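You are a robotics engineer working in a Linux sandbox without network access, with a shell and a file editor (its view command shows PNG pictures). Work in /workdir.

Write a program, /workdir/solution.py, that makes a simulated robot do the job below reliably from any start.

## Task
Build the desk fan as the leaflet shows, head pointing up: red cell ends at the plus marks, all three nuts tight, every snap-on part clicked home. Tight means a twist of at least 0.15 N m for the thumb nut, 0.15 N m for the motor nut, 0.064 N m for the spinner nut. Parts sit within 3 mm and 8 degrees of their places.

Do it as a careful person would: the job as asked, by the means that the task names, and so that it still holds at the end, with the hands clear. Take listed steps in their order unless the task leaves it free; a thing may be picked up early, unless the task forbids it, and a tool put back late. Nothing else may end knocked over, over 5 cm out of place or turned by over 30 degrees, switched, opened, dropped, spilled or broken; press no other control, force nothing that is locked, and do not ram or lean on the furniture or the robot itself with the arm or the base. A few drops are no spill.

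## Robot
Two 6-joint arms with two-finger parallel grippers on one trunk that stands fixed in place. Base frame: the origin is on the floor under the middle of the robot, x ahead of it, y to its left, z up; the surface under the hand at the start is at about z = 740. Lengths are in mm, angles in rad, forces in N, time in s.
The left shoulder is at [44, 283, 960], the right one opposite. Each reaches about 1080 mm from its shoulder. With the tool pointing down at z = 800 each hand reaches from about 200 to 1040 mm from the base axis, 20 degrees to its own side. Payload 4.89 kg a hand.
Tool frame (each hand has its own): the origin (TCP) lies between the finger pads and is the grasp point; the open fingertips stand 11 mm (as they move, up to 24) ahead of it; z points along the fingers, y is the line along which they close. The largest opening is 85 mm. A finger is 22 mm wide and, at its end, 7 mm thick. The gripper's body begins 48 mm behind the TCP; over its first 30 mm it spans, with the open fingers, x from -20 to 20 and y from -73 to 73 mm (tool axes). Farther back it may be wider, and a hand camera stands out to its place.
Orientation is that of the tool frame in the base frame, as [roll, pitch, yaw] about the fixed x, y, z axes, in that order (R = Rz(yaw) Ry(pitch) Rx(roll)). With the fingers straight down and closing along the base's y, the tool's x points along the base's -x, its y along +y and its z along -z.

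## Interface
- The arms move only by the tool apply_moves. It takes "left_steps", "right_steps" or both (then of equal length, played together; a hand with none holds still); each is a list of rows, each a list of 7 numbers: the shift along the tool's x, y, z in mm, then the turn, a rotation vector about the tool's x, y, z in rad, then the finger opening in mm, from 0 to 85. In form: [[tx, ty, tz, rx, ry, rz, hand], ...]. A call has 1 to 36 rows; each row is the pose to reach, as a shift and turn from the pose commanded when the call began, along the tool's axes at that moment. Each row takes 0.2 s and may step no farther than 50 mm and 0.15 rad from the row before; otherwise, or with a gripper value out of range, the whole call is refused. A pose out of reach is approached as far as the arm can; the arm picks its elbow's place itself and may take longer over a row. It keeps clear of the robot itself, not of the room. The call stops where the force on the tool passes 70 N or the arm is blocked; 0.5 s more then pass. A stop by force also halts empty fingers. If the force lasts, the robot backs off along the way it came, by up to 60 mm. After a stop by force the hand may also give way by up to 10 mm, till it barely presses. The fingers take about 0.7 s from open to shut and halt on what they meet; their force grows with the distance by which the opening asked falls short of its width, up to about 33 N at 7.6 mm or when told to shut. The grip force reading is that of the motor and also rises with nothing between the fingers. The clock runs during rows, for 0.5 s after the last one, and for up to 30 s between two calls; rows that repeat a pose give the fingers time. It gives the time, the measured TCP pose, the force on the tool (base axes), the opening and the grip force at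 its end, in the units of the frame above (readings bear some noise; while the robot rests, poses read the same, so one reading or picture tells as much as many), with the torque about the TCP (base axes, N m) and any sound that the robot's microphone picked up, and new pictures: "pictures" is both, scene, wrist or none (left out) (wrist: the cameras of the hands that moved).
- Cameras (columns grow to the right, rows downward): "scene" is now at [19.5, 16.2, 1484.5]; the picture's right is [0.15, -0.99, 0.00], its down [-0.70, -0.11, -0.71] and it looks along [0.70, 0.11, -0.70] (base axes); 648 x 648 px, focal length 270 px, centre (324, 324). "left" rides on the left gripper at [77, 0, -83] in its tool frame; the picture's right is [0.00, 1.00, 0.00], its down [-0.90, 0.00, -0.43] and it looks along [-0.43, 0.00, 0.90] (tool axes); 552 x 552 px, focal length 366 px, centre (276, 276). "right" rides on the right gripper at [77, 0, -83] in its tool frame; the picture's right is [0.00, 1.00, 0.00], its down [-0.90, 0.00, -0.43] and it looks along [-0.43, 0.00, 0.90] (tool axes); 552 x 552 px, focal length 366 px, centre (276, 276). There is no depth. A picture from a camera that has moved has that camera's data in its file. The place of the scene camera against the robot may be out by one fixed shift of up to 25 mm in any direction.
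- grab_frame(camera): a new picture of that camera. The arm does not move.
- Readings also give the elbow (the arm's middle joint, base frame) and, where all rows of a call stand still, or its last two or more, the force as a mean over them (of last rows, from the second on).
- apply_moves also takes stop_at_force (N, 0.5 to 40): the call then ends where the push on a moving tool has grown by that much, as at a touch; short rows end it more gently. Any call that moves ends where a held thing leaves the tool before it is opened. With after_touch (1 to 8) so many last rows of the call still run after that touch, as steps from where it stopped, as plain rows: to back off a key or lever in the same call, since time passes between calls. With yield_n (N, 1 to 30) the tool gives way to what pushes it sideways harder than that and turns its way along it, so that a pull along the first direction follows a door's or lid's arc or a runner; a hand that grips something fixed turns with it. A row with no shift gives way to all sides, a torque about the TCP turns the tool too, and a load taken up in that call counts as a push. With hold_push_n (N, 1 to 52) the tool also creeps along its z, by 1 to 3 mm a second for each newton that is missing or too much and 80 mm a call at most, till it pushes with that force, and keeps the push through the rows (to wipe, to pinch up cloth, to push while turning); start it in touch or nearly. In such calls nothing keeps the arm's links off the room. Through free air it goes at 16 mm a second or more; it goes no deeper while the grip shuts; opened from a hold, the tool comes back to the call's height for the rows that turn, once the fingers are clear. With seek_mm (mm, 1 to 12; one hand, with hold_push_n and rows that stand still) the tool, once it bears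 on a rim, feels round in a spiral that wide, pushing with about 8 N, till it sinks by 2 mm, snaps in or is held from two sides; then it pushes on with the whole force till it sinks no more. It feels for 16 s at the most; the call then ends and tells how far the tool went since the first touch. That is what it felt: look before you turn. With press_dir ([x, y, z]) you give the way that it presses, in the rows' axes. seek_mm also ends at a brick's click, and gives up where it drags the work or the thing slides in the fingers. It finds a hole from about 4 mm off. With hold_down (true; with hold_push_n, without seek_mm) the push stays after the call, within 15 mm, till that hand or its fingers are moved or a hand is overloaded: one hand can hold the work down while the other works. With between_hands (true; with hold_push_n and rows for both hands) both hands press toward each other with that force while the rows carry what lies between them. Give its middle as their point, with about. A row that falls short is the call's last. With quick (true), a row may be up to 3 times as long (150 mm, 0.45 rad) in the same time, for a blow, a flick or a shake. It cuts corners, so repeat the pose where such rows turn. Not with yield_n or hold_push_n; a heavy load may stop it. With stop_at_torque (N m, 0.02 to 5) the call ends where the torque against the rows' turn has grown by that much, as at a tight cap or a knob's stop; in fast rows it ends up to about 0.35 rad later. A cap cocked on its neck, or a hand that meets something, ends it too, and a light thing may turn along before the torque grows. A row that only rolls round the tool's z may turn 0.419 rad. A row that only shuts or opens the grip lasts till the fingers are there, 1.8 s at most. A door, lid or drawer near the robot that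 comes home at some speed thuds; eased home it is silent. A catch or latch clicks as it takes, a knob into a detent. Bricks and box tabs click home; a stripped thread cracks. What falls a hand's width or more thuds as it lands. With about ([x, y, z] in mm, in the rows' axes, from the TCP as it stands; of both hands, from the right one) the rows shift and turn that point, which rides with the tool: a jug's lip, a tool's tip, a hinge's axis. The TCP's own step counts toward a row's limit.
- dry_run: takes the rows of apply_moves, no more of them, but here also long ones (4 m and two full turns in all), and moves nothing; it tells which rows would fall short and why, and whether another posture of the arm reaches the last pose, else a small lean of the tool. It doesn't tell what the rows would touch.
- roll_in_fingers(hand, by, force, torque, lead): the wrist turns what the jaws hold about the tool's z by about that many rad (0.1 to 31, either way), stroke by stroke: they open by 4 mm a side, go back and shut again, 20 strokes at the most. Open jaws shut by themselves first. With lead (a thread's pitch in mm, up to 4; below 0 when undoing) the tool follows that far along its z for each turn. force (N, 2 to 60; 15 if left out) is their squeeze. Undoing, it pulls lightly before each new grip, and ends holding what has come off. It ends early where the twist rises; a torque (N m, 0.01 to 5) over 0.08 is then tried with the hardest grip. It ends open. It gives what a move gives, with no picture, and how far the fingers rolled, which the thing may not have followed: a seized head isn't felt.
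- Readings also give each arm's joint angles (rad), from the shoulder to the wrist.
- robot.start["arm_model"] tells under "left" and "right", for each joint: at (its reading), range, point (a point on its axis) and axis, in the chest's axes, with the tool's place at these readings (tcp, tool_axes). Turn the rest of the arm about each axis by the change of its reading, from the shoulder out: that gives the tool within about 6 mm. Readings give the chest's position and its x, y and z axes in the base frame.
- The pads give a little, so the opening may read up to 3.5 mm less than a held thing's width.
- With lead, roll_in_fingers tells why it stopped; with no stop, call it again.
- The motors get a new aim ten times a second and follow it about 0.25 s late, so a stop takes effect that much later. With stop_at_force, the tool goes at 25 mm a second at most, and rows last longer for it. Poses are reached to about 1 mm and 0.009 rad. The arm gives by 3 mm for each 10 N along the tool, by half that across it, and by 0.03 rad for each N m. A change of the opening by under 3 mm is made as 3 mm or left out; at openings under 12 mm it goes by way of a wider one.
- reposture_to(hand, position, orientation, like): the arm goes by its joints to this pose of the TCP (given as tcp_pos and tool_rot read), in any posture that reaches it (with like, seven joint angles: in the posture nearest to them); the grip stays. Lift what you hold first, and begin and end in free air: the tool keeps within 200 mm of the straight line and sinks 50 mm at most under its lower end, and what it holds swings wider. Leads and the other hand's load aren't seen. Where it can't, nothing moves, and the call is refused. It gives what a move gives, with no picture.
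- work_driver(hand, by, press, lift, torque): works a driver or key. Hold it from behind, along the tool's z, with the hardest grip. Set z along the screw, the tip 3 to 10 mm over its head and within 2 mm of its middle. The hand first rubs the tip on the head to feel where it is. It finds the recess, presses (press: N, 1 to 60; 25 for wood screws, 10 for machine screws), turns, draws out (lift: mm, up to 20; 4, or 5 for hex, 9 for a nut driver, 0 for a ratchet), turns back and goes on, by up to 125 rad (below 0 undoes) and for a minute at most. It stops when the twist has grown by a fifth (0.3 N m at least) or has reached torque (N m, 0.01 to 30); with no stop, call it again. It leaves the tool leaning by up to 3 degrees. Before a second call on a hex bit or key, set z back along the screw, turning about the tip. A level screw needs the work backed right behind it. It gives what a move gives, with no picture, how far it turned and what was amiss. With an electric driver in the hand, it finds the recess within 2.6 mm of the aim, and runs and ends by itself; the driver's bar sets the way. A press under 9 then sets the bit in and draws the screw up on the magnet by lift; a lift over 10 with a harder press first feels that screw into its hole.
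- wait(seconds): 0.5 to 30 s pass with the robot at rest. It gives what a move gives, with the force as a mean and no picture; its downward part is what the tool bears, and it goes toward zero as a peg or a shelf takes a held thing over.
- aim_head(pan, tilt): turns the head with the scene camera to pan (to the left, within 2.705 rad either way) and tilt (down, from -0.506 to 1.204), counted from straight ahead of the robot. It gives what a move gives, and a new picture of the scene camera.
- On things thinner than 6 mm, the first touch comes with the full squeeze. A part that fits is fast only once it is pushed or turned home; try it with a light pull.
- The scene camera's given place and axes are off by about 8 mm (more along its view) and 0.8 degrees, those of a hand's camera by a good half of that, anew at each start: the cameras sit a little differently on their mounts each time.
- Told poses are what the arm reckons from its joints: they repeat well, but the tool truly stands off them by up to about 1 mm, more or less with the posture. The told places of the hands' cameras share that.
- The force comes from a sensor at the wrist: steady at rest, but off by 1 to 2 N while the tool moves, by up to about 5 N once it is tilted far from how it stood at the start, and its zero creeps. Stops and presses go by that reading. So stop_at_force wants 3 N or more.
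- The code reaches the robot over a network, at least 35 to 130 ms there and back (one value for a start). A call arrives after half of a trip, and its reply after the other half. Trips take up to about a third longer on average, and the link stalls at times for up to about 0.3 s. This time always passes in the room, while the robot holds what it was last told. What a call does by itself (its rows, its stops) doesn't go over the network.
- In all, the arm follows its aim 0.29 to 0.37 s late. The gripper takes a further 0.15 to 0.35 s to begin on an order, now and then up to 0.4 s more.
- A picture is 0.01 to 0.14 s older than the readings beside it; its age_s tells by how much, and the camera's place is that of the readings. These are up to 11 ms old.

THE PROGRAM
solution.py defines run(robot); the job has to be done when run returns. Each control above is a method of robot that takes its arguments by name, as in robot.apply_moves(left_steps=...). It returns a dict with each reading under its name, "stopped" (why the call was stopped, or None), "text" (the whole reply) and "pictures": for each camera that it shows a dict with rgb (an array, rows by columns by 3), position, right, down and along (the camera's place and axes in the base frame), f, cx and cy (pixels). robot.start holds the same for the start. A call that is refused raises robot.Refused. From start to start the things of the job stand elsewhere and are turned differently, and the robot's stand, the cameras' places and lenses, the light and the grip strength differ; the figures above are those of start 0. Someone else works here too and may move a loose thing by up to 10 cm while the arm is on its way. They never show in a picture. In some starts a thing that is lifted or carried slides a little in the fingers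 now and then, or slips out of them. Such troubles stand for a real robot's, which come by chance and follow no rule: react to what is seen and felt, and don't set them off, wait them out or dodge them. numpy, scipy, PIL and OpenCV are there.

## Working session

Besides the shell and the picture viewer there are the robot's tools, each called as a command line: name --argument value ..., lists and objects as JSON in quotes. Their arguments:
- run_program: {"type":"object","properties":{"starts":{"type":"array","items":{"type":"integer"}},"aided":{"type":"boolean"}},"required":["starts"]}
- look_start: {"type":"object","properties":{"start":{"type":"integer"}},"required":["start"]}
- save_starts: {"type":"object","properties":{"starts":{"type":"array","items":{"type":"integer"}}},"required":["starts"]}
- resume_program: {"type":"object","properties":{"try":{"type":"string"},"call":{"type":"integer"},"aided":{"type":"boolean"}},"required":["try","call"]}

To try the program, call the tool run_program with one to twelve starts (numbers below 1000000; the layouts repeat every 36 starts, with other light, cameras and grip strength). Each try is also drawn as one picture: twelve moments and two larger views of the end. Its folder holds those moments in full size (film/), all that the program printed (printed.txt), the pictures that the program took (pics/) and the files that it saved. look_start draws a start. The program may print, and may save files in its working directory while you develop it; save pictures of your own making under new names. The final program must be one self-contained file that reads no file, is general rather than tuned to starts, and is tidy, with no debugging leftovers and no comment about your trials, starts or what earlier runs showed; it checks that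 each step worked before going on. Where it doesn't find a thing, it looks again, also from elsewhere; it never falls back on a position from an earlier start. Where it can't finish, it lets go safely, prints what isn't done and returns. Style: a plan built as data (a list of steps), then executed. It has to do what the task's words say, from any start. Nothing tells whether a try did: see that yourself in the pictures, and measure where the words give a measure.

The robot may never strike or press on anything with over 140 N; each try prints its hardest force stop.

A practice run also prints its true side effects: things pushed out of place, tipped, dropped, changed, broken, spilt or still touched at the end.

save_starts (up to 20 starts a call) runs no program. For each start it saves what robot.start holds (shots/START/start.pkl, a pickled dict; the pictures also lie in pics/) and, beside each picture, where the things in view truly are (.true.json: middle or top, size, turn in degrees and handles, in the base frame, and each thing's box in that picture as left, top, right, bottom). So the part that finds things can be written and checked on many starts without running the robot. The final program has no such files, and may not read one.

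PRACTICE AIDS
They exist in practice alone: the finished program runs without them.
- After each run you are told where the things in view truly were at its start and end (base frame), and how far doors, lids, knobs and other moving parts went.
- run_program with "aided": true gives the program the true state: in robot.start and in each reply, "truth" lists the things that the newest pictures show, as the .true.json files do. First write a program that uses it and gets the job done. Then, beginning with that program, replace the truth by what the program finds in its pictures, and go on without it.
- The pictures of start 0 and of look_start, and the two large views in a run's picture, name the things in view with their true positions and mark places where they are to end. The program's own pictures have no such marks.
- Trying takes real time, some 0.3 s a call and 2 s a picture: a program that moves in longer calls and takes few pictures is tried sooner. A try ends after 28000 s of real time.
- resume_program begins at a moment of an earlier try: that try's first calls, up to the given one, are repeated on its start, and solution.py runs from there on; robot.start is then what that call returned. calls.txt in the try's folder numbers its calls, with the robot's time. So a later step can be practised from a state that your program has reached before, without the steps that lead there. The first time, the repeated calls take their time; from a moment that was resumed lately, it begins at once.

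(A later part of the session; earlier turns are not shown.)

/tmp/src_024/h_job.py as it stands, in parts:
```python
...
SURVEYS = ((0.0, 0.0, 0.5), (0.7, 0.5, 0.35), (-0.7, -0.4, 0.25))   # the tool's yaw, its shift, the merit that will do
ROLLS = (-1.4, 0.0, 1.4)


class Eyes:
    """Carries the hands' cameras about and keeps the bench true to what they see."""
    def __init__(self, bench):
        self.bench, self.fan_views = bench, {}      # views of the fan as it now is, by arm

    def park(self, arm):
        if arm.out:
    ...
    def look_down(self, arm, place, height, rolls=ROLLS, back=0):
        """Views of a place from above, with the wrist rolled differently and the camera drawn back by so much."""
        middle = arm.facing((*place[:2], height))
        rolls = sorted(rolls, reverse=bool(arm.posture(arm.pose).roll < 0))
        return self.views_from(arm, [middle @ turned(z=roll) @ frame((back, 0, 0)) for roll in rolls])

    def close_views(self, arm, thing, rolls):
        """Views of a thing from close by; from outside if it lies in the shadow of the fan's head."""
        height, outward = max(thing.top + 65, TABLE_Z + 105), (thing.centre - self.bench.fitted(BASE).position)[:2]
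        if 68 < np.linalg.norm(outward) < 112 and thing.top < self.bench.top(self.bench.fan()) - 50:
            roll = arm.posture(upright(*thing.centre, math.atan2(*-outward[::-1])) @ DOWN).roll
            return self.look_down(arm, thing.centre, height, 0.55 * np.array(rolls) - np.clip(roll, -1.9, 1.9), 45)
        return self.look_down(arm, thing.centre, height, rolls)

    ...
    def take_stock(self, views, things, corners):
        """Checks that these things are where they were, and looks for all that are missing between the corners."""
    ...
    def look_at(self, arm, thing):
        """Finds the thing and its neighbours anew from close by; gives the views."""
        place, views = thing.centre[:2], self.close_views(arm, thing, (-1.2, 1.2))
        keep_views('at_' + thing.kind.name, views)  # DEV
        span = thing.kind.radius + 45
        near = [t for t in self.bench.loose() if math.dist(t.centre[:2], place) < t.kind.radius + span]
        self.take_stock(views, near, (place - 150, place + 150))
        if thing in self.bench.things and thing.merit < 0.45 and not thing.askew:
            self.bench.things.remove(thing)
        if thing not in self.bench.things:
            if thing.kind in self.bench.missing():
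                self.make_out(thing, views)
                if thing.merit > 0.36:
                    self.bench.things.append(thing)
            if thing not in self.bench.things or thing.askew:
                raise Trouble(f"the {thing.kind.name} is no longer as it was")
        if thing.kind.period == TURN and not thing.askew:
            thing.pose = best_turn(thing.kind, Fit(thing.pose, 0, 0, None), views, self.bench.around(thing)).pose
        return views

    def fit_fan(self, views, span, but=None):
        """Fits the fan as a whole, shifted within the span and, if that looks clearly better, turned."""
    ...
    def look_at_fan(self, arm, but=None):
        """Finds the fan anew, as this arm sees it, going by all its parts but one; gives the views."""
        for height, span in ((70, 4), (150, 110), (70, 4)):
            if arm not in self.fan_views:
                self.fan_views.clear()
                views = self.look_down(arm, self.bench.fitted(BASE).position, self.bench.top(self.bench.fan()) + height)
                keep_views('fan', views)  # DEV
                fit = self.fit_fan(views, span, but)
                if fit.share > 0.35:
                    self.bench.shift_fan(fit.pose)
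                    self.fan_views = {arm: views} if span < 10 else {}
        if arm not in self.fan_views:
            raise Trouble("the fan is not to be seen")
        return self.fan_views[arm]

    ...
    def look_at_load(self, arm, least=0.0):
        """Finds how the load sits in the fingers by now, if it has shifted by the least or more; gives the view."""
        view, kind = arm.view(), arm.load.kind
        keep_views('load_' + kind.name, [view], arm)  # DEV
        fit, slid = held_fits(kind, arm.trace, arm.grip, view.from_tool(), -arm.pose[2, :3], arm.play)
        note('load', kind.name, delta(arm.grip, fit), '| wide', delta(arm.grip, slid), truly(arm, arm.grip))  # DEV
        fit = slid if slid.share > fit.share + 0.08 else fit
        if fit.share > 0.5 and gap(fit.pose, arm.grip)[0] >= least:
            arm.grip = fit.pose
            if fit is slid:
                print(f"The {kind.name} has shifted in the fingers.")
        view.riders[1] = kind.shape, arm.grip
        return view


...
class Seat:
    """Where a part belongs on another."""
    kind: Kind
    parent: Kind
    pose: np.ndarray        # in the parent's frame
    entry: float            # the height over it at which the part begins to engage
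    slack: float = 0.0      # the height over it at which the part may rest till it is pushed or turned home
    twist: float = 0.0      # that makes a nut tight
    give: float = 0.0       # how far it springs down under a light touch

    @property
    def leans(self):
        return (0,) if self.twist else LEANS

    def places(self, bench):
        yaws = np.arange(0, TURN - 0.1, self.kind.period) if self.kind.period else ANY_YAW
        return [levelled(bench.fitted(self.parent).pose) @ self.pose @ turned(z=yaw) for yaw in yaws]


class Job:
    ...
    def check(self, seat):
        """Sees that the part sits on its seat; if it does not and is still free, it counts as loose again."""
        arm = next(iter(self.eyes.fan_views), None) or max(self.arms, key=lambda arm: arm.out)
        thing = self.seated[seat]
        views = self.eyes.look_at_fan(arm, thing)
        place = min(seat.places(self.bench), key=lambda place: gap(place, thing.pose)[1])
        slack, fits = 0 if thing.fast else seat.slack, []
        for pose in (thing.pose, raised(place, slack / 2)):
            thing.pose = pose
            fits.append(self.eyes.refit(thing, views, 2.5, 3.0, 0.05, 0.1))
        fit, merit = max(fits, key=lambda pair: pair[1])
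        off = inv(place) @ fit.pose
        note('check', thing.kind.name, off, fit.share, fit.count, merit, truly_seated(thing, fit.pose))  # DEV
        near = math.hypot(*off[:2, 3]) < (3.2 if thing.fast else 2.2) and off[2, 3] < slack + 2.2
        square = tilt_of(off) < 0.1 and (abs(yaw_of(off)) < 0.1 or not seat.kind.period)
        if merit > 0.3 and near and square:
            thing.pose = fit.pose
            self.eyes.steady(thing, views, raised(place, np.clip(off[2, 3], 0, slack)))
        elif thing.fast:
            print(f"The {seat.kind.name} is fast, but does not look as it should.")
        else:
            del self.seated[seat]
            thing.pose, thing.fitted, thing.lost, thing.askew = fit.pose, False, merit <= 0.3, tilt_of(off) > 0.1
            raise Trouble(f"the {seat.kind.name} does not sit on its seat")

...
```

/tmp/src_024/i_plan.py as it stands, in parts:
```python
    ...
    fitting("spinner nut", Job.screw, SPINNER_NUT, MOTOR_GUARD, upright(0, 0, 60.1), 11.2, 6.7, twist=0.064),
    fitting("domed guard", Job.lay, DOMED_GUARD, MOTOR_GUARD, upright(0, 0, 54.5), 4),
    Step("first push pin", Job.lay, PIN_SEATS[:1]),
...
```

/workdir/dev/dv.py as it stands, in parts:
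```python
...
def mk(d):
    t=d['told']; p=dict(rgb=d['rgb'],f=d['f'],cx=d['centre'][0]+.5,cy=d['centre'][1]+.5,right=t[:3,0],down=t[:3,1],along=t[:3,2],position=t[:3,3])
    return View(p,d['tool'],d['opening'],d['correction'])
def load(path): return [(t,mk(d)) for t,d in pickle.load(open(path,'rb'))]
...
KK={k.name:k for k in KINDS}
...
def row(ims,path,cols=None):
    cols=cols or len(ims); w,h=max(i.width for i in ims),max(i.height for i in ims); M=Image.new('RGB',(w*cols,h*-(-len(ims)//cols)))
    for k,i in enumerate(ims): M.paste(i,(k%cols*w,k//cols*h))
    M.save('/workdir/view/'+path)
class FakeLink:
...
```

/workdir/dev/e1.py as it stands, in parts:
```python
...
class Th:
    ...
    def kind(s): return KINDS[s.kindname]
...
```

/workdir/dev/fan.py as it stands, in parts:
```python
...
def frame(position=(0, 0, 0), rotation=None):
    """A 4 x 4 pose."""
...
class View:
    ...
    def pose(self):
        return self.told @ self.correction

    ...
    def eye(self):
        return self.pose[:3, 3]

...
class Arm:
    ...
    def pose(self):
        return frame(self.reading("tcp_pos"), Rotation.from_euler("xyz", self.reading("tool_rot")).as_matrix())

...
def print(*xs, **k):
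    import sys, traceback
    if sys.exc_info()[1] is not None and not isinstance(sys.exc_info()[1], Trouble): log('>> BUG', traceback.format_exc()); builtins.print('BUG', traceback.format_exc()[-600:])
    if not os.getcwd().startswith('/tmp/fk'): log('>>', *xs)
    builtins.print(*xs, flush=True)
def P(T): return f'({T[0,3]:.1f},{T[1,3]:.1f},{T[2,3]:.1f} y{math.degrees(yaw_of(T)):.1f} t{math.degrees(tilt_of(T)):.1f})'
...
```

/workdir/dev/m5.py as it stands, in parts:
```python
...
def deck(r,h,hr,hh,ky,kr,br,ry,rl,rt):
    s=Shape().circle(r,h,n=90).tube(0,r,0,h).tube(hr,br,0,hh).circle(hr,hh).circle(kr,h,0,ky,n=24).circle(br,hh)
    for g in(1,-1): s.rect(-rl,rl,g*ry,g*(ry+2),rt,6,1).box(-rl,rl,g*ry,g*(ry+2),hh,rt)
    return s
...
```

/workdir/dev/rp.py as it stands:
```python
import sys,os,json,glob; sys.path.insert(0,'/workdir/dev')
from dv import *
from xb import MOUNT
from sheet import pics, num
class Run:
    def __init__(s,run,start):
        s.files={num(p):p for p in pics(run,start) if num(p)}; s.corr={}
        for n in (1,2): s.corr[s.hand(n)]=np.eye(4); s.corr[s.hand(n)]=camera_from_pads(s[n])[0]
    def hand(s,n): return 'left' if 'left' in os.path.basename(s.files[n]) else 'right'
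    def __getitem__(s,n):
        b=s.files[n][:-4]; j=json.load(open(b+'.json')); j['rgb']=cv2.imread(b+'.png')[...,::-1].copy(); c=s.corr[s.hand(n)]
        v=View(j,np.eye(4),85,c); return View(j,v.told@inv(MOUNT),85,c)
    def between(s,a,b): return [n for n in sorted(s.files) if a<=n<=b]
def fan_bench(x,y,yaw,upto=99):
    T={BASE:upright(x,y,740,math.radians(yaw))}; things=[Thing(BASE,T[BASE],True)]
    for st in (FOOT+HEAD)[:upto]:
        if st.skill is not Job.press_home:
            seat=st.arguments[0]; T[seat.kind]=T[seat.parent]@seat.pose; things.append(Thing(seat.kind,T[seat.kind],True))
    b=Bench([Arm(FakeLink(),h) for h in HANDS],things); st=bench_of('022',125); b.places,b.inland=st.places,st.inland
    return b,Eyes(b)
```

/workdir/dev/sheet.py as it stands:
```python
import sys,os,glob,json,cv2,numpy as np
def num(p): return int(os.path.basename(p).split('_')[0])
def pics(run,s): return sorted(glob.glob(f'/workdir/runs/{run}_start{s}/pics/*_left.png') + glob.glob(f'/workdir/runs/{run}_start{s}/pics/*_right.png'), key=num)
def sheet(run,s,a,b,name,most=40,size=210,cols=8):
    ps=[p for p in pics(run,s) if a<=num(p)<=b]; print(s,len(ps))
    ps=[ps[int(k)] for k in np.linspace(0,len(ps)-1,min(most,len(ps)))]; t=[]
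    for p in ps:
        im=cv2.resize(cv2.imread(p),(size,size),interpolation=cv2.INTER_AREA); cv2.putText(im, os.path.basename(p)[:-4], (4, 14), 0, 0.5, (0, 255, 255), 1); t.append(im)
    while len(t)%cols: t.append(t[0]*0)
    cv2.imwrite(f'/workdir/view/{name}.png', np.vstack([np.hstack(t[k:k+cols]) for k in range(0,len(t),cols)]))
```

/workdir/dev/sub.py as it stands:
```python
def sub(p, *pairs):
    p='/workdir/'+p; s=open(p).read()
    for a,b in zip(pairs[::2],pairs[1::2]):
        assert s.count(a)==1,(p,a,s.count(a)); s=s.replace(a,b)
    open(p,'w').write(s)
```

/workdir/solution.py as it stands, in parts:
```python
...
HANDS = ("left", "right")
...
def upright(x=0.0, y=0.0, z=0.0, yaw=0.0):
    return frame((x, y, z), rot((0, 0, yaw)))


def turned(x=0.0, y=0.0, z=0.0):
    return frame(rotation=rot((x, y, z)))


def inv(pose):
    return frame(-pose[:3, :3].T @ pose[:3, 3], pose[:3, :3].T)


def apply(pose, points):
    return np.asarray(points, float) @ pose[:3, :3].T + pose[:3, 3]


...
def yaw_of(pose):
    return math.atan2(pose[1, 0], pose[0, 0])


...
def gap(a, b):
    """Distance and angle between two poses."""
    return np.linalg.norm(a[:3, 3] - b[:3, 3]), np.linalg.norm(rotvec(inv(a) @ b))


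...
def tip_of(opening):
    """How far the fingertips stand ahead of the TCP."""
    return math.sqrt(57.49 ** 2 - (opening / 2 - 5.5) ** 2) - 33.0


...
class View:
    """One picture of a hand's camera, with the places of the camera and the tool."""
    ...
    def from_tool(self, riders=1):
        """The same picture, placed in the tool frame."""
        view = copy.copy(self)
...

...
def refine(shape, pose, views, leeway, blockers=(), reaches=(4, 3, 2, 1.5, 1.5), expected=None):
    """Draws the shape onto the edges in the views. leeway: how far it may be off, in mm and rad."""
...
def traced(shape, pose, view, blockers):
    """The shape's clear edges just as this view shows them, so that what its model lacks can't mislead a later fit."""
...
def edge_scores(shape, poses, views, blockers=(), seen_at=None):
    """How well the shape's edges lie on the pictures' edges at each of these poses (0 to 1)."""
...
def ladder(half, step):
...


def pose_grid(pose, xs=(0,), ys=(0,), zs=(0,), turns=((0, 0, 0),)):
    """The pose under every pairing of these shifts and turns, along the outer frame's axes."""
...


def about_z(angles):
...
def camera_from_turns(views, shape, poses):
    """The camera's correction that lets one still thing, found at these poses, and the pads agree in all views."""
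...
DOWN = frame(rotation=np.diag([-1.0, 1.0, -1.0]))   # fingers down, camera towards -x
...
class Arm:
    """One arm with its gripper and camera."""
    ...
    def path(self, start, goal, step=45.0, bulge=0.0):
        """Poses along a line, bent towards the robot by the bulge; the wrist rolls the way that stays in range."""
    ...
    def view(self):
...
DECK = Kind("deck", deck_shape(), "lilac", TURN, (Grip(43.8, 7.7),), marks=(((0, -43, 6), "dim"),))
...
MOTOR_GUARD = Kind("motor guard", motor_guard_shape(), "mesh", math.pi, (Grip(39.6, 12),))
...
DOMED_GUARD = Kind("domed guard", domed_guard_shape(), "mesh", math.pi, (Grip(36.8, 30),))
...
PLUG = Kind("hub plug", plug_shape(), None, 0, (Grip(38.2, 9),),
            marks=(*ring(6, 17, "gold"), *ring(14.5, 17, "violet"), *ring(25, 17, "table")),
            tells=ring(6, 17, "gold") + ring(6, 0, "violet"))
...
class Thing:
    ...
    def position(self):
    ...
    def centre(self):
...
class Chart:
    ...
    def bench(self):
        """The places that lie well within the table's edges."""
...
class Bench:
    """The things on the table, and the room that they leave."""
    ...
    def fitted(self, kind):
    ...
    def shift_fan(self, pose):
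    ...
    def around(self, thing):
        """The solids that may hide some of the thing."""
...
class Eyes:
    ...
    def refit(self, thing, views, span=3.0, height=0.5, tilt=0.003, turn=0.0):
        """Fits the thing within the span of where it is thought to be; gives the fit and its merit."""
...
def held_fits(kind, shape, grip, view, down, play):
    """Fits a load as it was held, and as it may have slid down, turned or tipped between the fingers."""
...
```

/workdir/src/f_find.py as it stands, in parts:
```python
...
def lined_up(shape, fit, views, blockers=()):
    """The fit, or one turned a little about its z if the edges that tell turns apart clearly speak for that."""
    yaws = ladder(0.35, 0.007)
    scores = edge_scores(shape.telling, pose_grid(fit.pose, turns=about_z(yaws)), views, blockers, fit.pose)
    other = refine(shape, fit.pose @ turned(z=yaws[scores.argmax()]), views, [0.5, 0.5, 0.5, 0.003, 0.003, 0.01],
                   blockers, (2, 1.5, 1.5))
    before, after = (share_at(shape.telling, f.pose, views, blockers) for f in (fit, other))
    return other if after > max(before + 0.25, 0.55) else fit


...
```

View /workdir/view/s205.png

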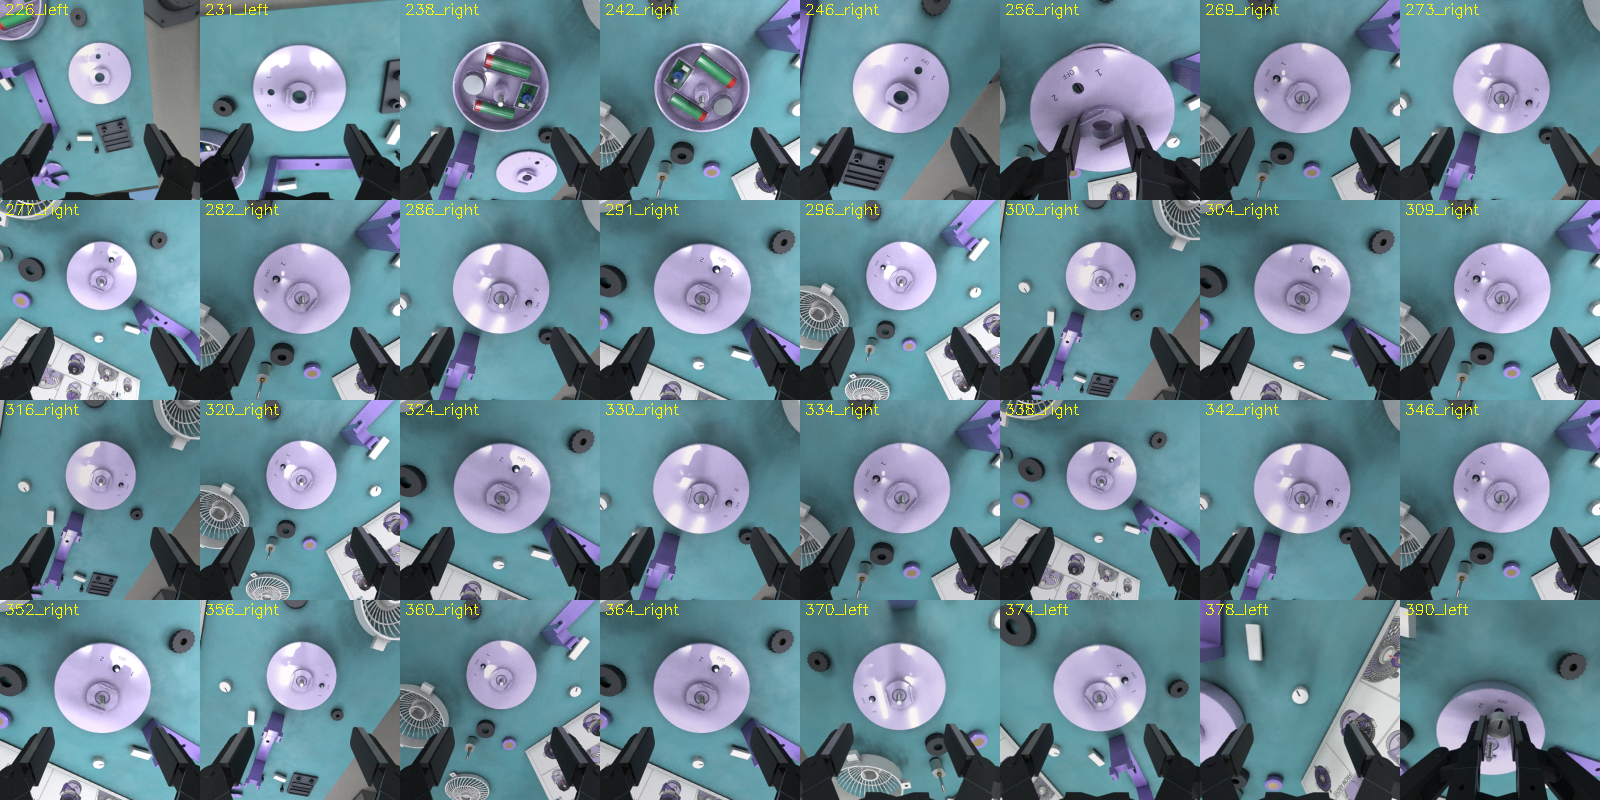

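```bash
cd /workdir; grep -n "    def view" -A12 src/d_arm.py; grep -n "def from_tool" -A10 src/c_fit.py; grep -n "def shows" -A12 src/c_fit.py; grep -n "^def search" -A20 src/c_fit.py; sed -n '/^def traced/,/^$/p' src/c_fit.py; awk '$1>=800 && $1<=822' runs/024_start209/calls.txt | tr '\n' ';' | sed 's/ s apply_moves/m/g; s/ s grab_frame/G/g'; ls runs/024_start209/pics | grep "^8[67].*png" | tr '\n' ' '
```

```text
229:    def view(self):
230-        picture = self.link.robot.grab_frame(camera=self.name)["pictures"][self.name]
231-        held = (self.load.kind.shape, self.grip) if self.load else None
232-        return View(picture, self.pose, self.opening, self.correction, held)
28:    def from_tool(self, riders=1):
29-        """The same picture, placed in the tool frame."""
30-        view = copy.copy(self)
31-        view.told, view.tool, view.riders = inv(self.tool) @ self.told, np.eye(4), self.riders[:riders]
32-        return view
33-
34-    def project(self, points):
35-        q = apply(inv(self.pose), points)
36-        return self.centre + self.f * q[..., :2] / np.maximum(q[..., 2:], 1.0)
37-
38-    def cells(self, q, step=1):
44:    def shows(self, points, blockers=(), border=6):
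45-        """Which points lie in the picture and not behind the fingers, their load or a blocker."""
46-        pixels = self.project(points)
47-        seen = (pixels > border).all(1) & (pixels < np.array(self.rgb.shape[1::-1]) - 1 - border).all(1)
48-        for shape, pose, grow in [(s, self.tool @ p, 1.2) for s, p in self.riders] + [(*b, -0.2) for b in blockers]:
49-            back = inv(pose)
50-            seen[seen] = ~shape.hides(apply(back, points[seen]), apply(back, self.eye), grow)
51-        return seen
52-
53-    def cached(self, name, make):
54-        if name not in self.cache:
55-            self.cache[name] = make()
56-        return self.cache[name]
252:def search(shape, poses, views, leeway, blockers=(), tries=3, expected=None):
253-    """Refines the few best and distinct poses of a grid and gives the best fit."""
254-    scores, fits = edge_scores(shape, poses, views, blockers, expected), []
255-    size = np.linalg.norm(shape.edges(1e3 * UP)[0], axis=1).max()
256-    for _ in range(tries):
257-        start = poses[scores.argmax()]
258-        fits.append(refine(shape, start, views, leeway, blockers, (3, 2, 1.5, 1.5)))
259-        apart = np.abs((poses - start)[:, :3] * [size, size, size, 1]).max((1, 2))
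260-        scores = np.where(apart < 1.6, -1, scores)
261-        if scores.max() < 0:
262-            break
263-    return max(fits, key=lambda fit: fit.share)
264-
265-
266-def camera_from_pads(view):
267-    """A first correction of the camera's place, from where the finger pads appear."""
268-    own, shape = view.from_tool(riders=0), pad_shape(view.opening)
269-    shifts = pose_grid(np.eye(4), ladder(12, 0.7), ladder(12, 0.7), ladder(24, 1.0))
270-    shifts[:, :3, 3] = shifts[:, :3, 3] @ own.pose[:3, :3].T
271-    fit = search(shape, shifts, [own], [20, 20, 20, 0.015, 0.015, 0.015], tries=6)
272-    return inv(own.told) @ inv(fit.pose) @ own.pose, fit.share
def traced(shape, pose, view, blockers):
    """The shape's clear edges just as this view shows them, so that what its model lacks can't mislead a later fit."""
    points, tangents, normals = visible_edges(view, shape, pose, blockers)
    offset, weights = edge_offsets(view, view.project(apply(pose, points)), normals, 2.5)
    seen = apply(inv(view.pose) @ pose, points)
    seen[:, :2] += offset[:, None] * normals * seen[:, 2:] / view.f
    return Shape().edge(apply(inv(pose) @ view.pose, seen)[weights > 0.3], tangents[weights > 0.3])

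800 1734.4G;801 1739.4m;802 1739.5G;803 1744.6m;804 1745.6m;805 1747.6m;806 1748.7m;807 1751.0m;808 1751.1G;809 1752.9m;810 1758.5m;811 1758.6G;812 1760.4m;813 1760.5G;814 1761.9m;815 1764.3m;816 1766.5m;817 1768.5m;818 1770.1m;819 1773.3m;820 1773.5G;821 1777.1m;822 1777.2G;861_right.png 863_right.png 869_right.png 873_right.png 875_right.png 
```

```bash
cd /workdir; python3 - <<'EOF'
import sys; sys.path.insert(0,'/workdir/dev')
from sub import sub
sub('src/f_find.py',
"""    yaws = ladder(0.35, 0.007)
    scores = edge_scores(shape.telling, pose_grid(fit.pose, turns=about_z(yaws)), views, blockers, fit.pose)
    other = refine(shape, fit.pose @ turned(z=yaws[scores.argmax()]), views, [0.5, 0.5, 0.5, 0.003, 0.003, 0.01],
                   blockers, (2, 1.5, 1.5))
""",
"""    poses = np.array([fit.pose @ turned(z=yaw) for yaw in ladder(0.35, 0.007)])
    best = poses[edge_scores(shape.telling, poses, views, blockers, fit.pose).argmax()]
    other = refine(shape, best, views, [0.5, 0.5, 0.5, 0.003, 0.003, 0.01], blockers, (2, 1.5, 1.5))
""")
EOF
dev/build.sh >/dev/null; cp /tmp/final_024.py solution.py; cd dev; cat > t_line.py <<'EOF'
from rp import *
R=Run('024',209); S=DOMED_GUARD.shape
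ns=[n for n in R.between(40,75) if R.hand(n)=='right']; print(ns)
b,e=fan_bench(720,173,-87,0); mg=Thing(MOTOR_GUARD,upright(602,-22,740,math.radians(-85))); b.things.append(mg)
V=[R[n] for n in ns[-5:]]
th=min((mg,b.things[0]),key=lambda t:math.dist(t.position[:2],V[1].tool[:2,3])); 
corr,fit=camera_from_turns(V,th.kind.shape,[e.refit(th,[v],7,3,0.01)[0].pose for v in V]); print(th.kind.name,fit.share,corr[:3,3],R.corr['right'][:3,3]); R.corr['right']=corr
def held(n,w):
    v=R[n]; b=R.files[n][:-4]; j=json.load(open(b+'.json')); j['rgb']=v.rgb; return View(j,v.tool,w,corr)
g=Thing(DOMED_GUARD,upright(730.1,-270.2,739.9,math.radians(-10.7))); g.pose=e.refit(g,[R[861],R[863]],3,1,.003)[0].pose
for w in (36,36.8,37.6):
    v=held(869,w); grip=inv(v.tool)@g.pose; vt=v.from_tool()
    f=refine(S,grip,[vt],[0.6,0.3,0.4,0.005,0.005,0.02],(),(3,2,1.5,1.5)); grip=f.pose; tr=traced(S,grip,vt,())
    pts=apply(grip,S.cloud); tip=tip_of(w); play=tip-pts[(np.abs(pts[:,:2])<(11,w/2+1)).all(1),2].min(initial=tip)
    v=held(875,w); fit,slid=held_fits(DOMED_GUARD,tr,grip,v.from_tool(),-v.tool[2,:3],play)
    for tag,f in (('fit',fit),('slid',slid)):
        h=lined_up(S,f,[v.from_tool()]); print(w,'play %.1f'%play,tag,'%.2f'%f.share,P(v.tool@f.pose),'->','%.2f'%h.share,P(v.tool@h.pose))
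EOF
python3 t_line.py
```

```text
[40, 43, 45, 48, 50, 53]
motor guard 0.8777733435095296 [2.16 1.14 4.42] [2.01 0.98 4.55]
36 play 7.8 fit 0.64 (721.0,174.7,882.4) yaw 89.7 tilt 0.5 -> 0.76 (721.0,174.7,882.4) yaw 85.1 tilt 0.6
36 play 7.8 slid 0.79 (721.0,174.7,882.3) yaw 85.0 tilt 0.5 -> 0.79 (721.0,174.7,882.3) yaw 85.0 tilt 0.5
36.8 play 7.8 fit 0.64 (721.0,174.7,882.4) yaw 89.6 tilt 0.5 -> 0.76 (721.0,174.7,882.4) yaw 85.1 tilt 0.6
36.8 play 7.8 slid 0.80 (721.0,174.7,882.3) yaw 85.0 tilt 0.5 -> 0.80 (721.0,174.7,882.3) yaw 85.0 tilt 0.5
37.6 play 7.7 fit 0.65 (721.0,174.7,882.4) yaw 89.6 tilt 0.5 -> 0.75 (721.0,174.7,882.4) yaw 85.1 tilt 0.6
37.6 play 7.7 slid 0.81 (721.0,174.7,882.3) yaw 85.0 tilt 0.5 -> 0.81 (721.0,174.7,882.3) yaw 85.0 tilt 0.5
```

```bash
cd /workdir; python3 - <<'EOF'
import sys; sys.path.insert(0,'/workdir/dev')
from sub import sub
sub('src/h_job.py',
"""ROLLS = (-1.4, 0.0, 1.4)
""",
"""ROLLS = (-1.4, 0.0, 1.4)
CLOSE_ROLLS = ((-1.2, 1.2), ROLLS, (-1.9, -0.7, 0.5), (-0.5, 0.7, 1.9))    # each for when the one before has failed
""",
"""      # views of the fan as it now is, by arm
""",
"""      # views of the fan as it now is, by arm
        self.doubts = Counter()                     # for each kind, how often a close look has failed
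""",
"""            return self.look_down(arm, thing.centre, height, 0.55 * np.array(rolls) - np.clip(roll, -1.9, 1.9), 45)
""",
"""            rolls = np.clip(0.55 * np.array(rolls) - np.clip(roll, -1.9, 1.9), -2.7, 2.7)
            return self.look_down(arm, thing.centre, height, rolls, 45)
""",
"""        place, views = thing.centre[:2], self.close_views(arm, thing, (-1.2, 1.2))
""",
"""        place = thing.centre[:2]
        views = self.close_views(arm, thing, CLOSE_ROLLS[self.doubts[thing.kind] % len(CLOSE_ROLLS)])
""",
"""            if thing not in self.bench.things or thing.askew:
""",
"""            if thing not in self.bench.things or thing.askew:
                self.doubts[thing.kind] += 1
""",
"""                fit = self.fit_fan(views, span, but)
""",
"""                fit = self.fit_fan(views, span, but)
                if fit.share <= 0.35 and but and but.fast:
                    fit = self.fit_fan(views, span)
""",
"""        fit = slid if slid.share > fit.share + 0.08 else fit
        if fit.share > 0.5 and gap(fit.pose, arm.grip)[0] >= least:
            arm.grip = fit.pose
            if fit is slid:
""",
"""        best = slid if slid.share > fit.share + 0.08 else fit
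        if kind in (MOTOR_GUARD, DOMED_GUARD):
            best = lined_up(kind.shape, best, [view.from_tool()])
        if best.share > 0.5 and gap(best.pose, arm.grip)[0] >= least:
            arm.grip = best.pose
            if best is not fit:
""",
"""    give: float = 0.0       # how far it springs down under a light touch
""",
"""    give: float = 0.0       # how far it springs down under a light touch
    skew: float = 0.1       # how far it may be turned out of line
""",
"""(abs(yaw_of(off)) < 0.1 or not seat.kind.period)""", """(abs(yaw_of(off)) < seat.skew or not seat.kind.period)""",
"""        fit, merit = max(fits, key=lambda pair: pair[1])
""",
"""        fit, merit = max(fits, key=lambda pair: pair[1])
        if seat.kind is DOMED_GUARD:
            fit = lined_up(seat.kind.shape, fit, views, self.bench.around(thing))
""")
sub('src/i_plan.py', "upright(0, 0, 54.5), 4),", "upright(0, 0, 54.5), 4, skew=0.028),")
EOF
dev/build.sh >/dev/null; cp /tmp/final_024.py solution.py; cd dev; cat > t_reg.py <<'EOF'
from rp import *
import collections
def keptf(f):
    L=pickle.load(open(f,'rb')); V=[]
    for t,d in L[:-1]:
        d['rgb']=cv2.imdecode(d['jpg'],-1); V.append(mk(d))
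    return V,[Thing(KK[k],*r) for k,*r in L[-1][1]],L[-1][3]
n=collections.Counter()
for kind in (MOTOR_GUARD,DOMED_GUARD):
    for f in sorted(glob.glob(f'../runs/0{sys.argv[1]}_start*/views/*_load_{kind.name.replace(" ","_")}.pkl')):
        V,T,(pose,grip)=keptf(f); v=V[0].from_tool()
        fit=refine(kind.shape,grip,[v],[.3,.4,1,.003,.005,.01],(),(3,2,1.5,1.5)); h=lined_up(kind.shape,fit,[v]); n[kind.name]+=1
        if h is not fit: print('load',f[8:],'%.2f -> %.2f'%(fit.share,h.share),'turn %.1f'%math.degrees(yaw_of(inv(fit.pose)@h.pose)))
for d in sorted(glob.glob(f'../runs/0{sys.argv[1]}_start*/views')):
    fs=sorted(glob.glob(d+'/*.pkl')); ks=[k for k,f in enumerate(fs) if 'load_domed' in f]
    if not ks: continue
    V,T,_=keptf(next(f for f in fs[ks[-1]:] if f.endswith('_fan.pkl')))
    b=Bench([Arm(FakeLink(),h) for h in HANDS],T); e=Eyes(b); g=next(t for t in T if t.kind is DOMED_GUARD)
    fan=e.fit_fan(V,4,g); b.shift_fan(fan.pose); place=b.fitted(MOTOR_GUARD).pose
    fit,m=e.refit(g,V,2.5,3,.05,.1); h=lined_up(g.kind.shape,fit,V,b.around(g)); y=lambda f:(math.degrees(yaw_of(inv(place)@f.pose))+90)%180-90
    n['check']+=1; n['worst']=max(n['worst'],abs(y(h))); n['lowest fan']=min(n['lowest fan'] or 1,fan.share)
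    if h is not fit or abs(y(h))>1: print('check',d[8:],'%.1f -> %.1f'%(y(fit),y(h)))
print(n)
EOF
cat > t205.py <<'EOF'
from rp import *
R=Run('024',205); b,e=fan_bench(670,69,-90,5); deck=b.fitted(DECK); deck.fast=True
V=[R[n] for n in (269,271,273)]
for but in (deck,None): f=e.fit_fan(V,4,but); print('205',but and 'without deck',P(f.pose),'%.2f'%f.share,f.count)
R=Run('024',34); b,e=fan_bench(726.7,72.9,-4.1,20); g=Thing(PLUG,upright(841.5,21,740)); b.things.append(g)
V=[R[n] for n in (935,938,940)]; e.take_stock(V,[g],(g.centre[:2]-150,g.centre[:2]+150)); print('34 three views: merit %.2f'%g.merit, [round(math.degrees(yaw_of(v.tool@DOWN))) for v in V+[R[948],R[950]]])
EOF
(python3 t_reg.py 22; python3 t205.py) & python3 t_reg.py 18; wait
```

```text
load 018_start42/views/0375_load_motor_guard.pkl 0.74 -> 0.74 turn -0.3
load 018_start42/views/0377_load_motor_guard.pkl 0.74 -> 0.77 turn -0.4
load 018_start46/views/0506_load_motor_guard.pkl 0.71 -> 0.82 turn -0.1
load 022_start125/views/0538_load_motor_guard.pkl 0.62 -> 0.73 turn 0.4
load 018_start85/views/0425_load_motor_guard.pkl 0.68 -> 0.83 turn -0.4
load 018_start86/views/0444_load_motor_guard.pkl 0.48 -> 0.50 turn 0.7
load 022_start122/views/0712_load_domed_guard.pkl 0.66 -> 0.82 turn -5.6
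load 022_start122/views/0714_load_domed_guard.pkl 0.67 -> 0.80 turn -5.6
load 018_start46/views/0808_load_domed_guard.pkl 0.54 -> 0.60 turn 1.1
Counter({'motor guard': 24, 'domed guard': 24, 'check': 12, 'worst': 0.6864408929940566, 'lowest fan': 0.5376741382637461})
Counter({'motor guard': 30, 'domed guard': 24, 'check': 12, 'lowest fan': 0.6199365314409339, 'worst': 0.4715786438375176})
205 without deck (670.1,70.0,740.4) yaw -86.3 tilt 0.0 0.64 313
205 None (670.0,69.8,740.2) yaw -86.7 tilt 0.0 0.76 877
34 three views: merit 0.55 [-59, 21, 101, -48, 90]
```

```bash
cd /workdir; grep -h "load domed" runs/022_start122/log.txt | cut -c1-170; cd dev; cat > t205.py <<'EOF'
from rp import *
R=Run('024',205); V=[R[n] for n in (269,271,273)]
for tag,ch in (('as is',np.eye(4)),('z+4',frame((0,0,4))),('z-4',frame((0,0,-4))),('z-9',frame((0,0,-9))),('tilt4',turned(x=.07)),('x+3',frame((3,0,0))),('tilt4 z-4',frame((0,0,-4))@turned(y=.07))):
    b,e=fan_bench(670,69.5,-86.5,5); deck=b.fitted(DECK); deck.fast=True; deck.pose=deck.pose@ch
    print(tag,[ '%.2f/%d'%(f.share,f.count) for f in (e.fit_fan(V,4,deck),e.fit_fan(V,4))])
def held(n,w):
    v=R[n]; b=R.files[n][:-4]; j=json.load(open(b+'.json')); j['rgb']=v.rgb; return View(j,v.tool,w,R.corr[R.hand(n)])
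print(R.between(244,269))
from PIL import Image
row([Image.fromarray(R[n].rgb).resize((400,400)) for n in R.between(248,262)],'t205.png')
EOF
python3 t205.py
```

```text
  [712] load domed guard [ 0.11 -1.01 -0.62] r[ 0.1 -0.   0.4] s0.66/186 | wide [ 0.2  -1.06 -0.67] r[0.1 0.  5.9] s0.81/183 TRUE[ 0.3 -0.7 -0.7] t0/0 y-6
  [714] load domed guard [ 0.22 -0.61 -0.88] r[ 0.1 -0.   0.4] s0.72/186 | wide [ 0.21 -0.66 -0.86] r[0.1 0.  5.9] s0.81/185 TRUE[ 0.3 -0.4 -0.6] t0/0 y-6
as is ['0.73/311', '0.75/877']
z+4 ['0.74/256', '0.38/862']
z-4 ['0.32/760', '0.29/1043']
z-9 ['0.23/1170', '0.25/1451']
tilt4 ['0.51/448', '0.43/944']
x+3 ['0.38/405', '0.59/906']
tilt4 z-4 ['0.39/612', '0.38/1019']
[244, 246, 253, 256, 258, 269]
```

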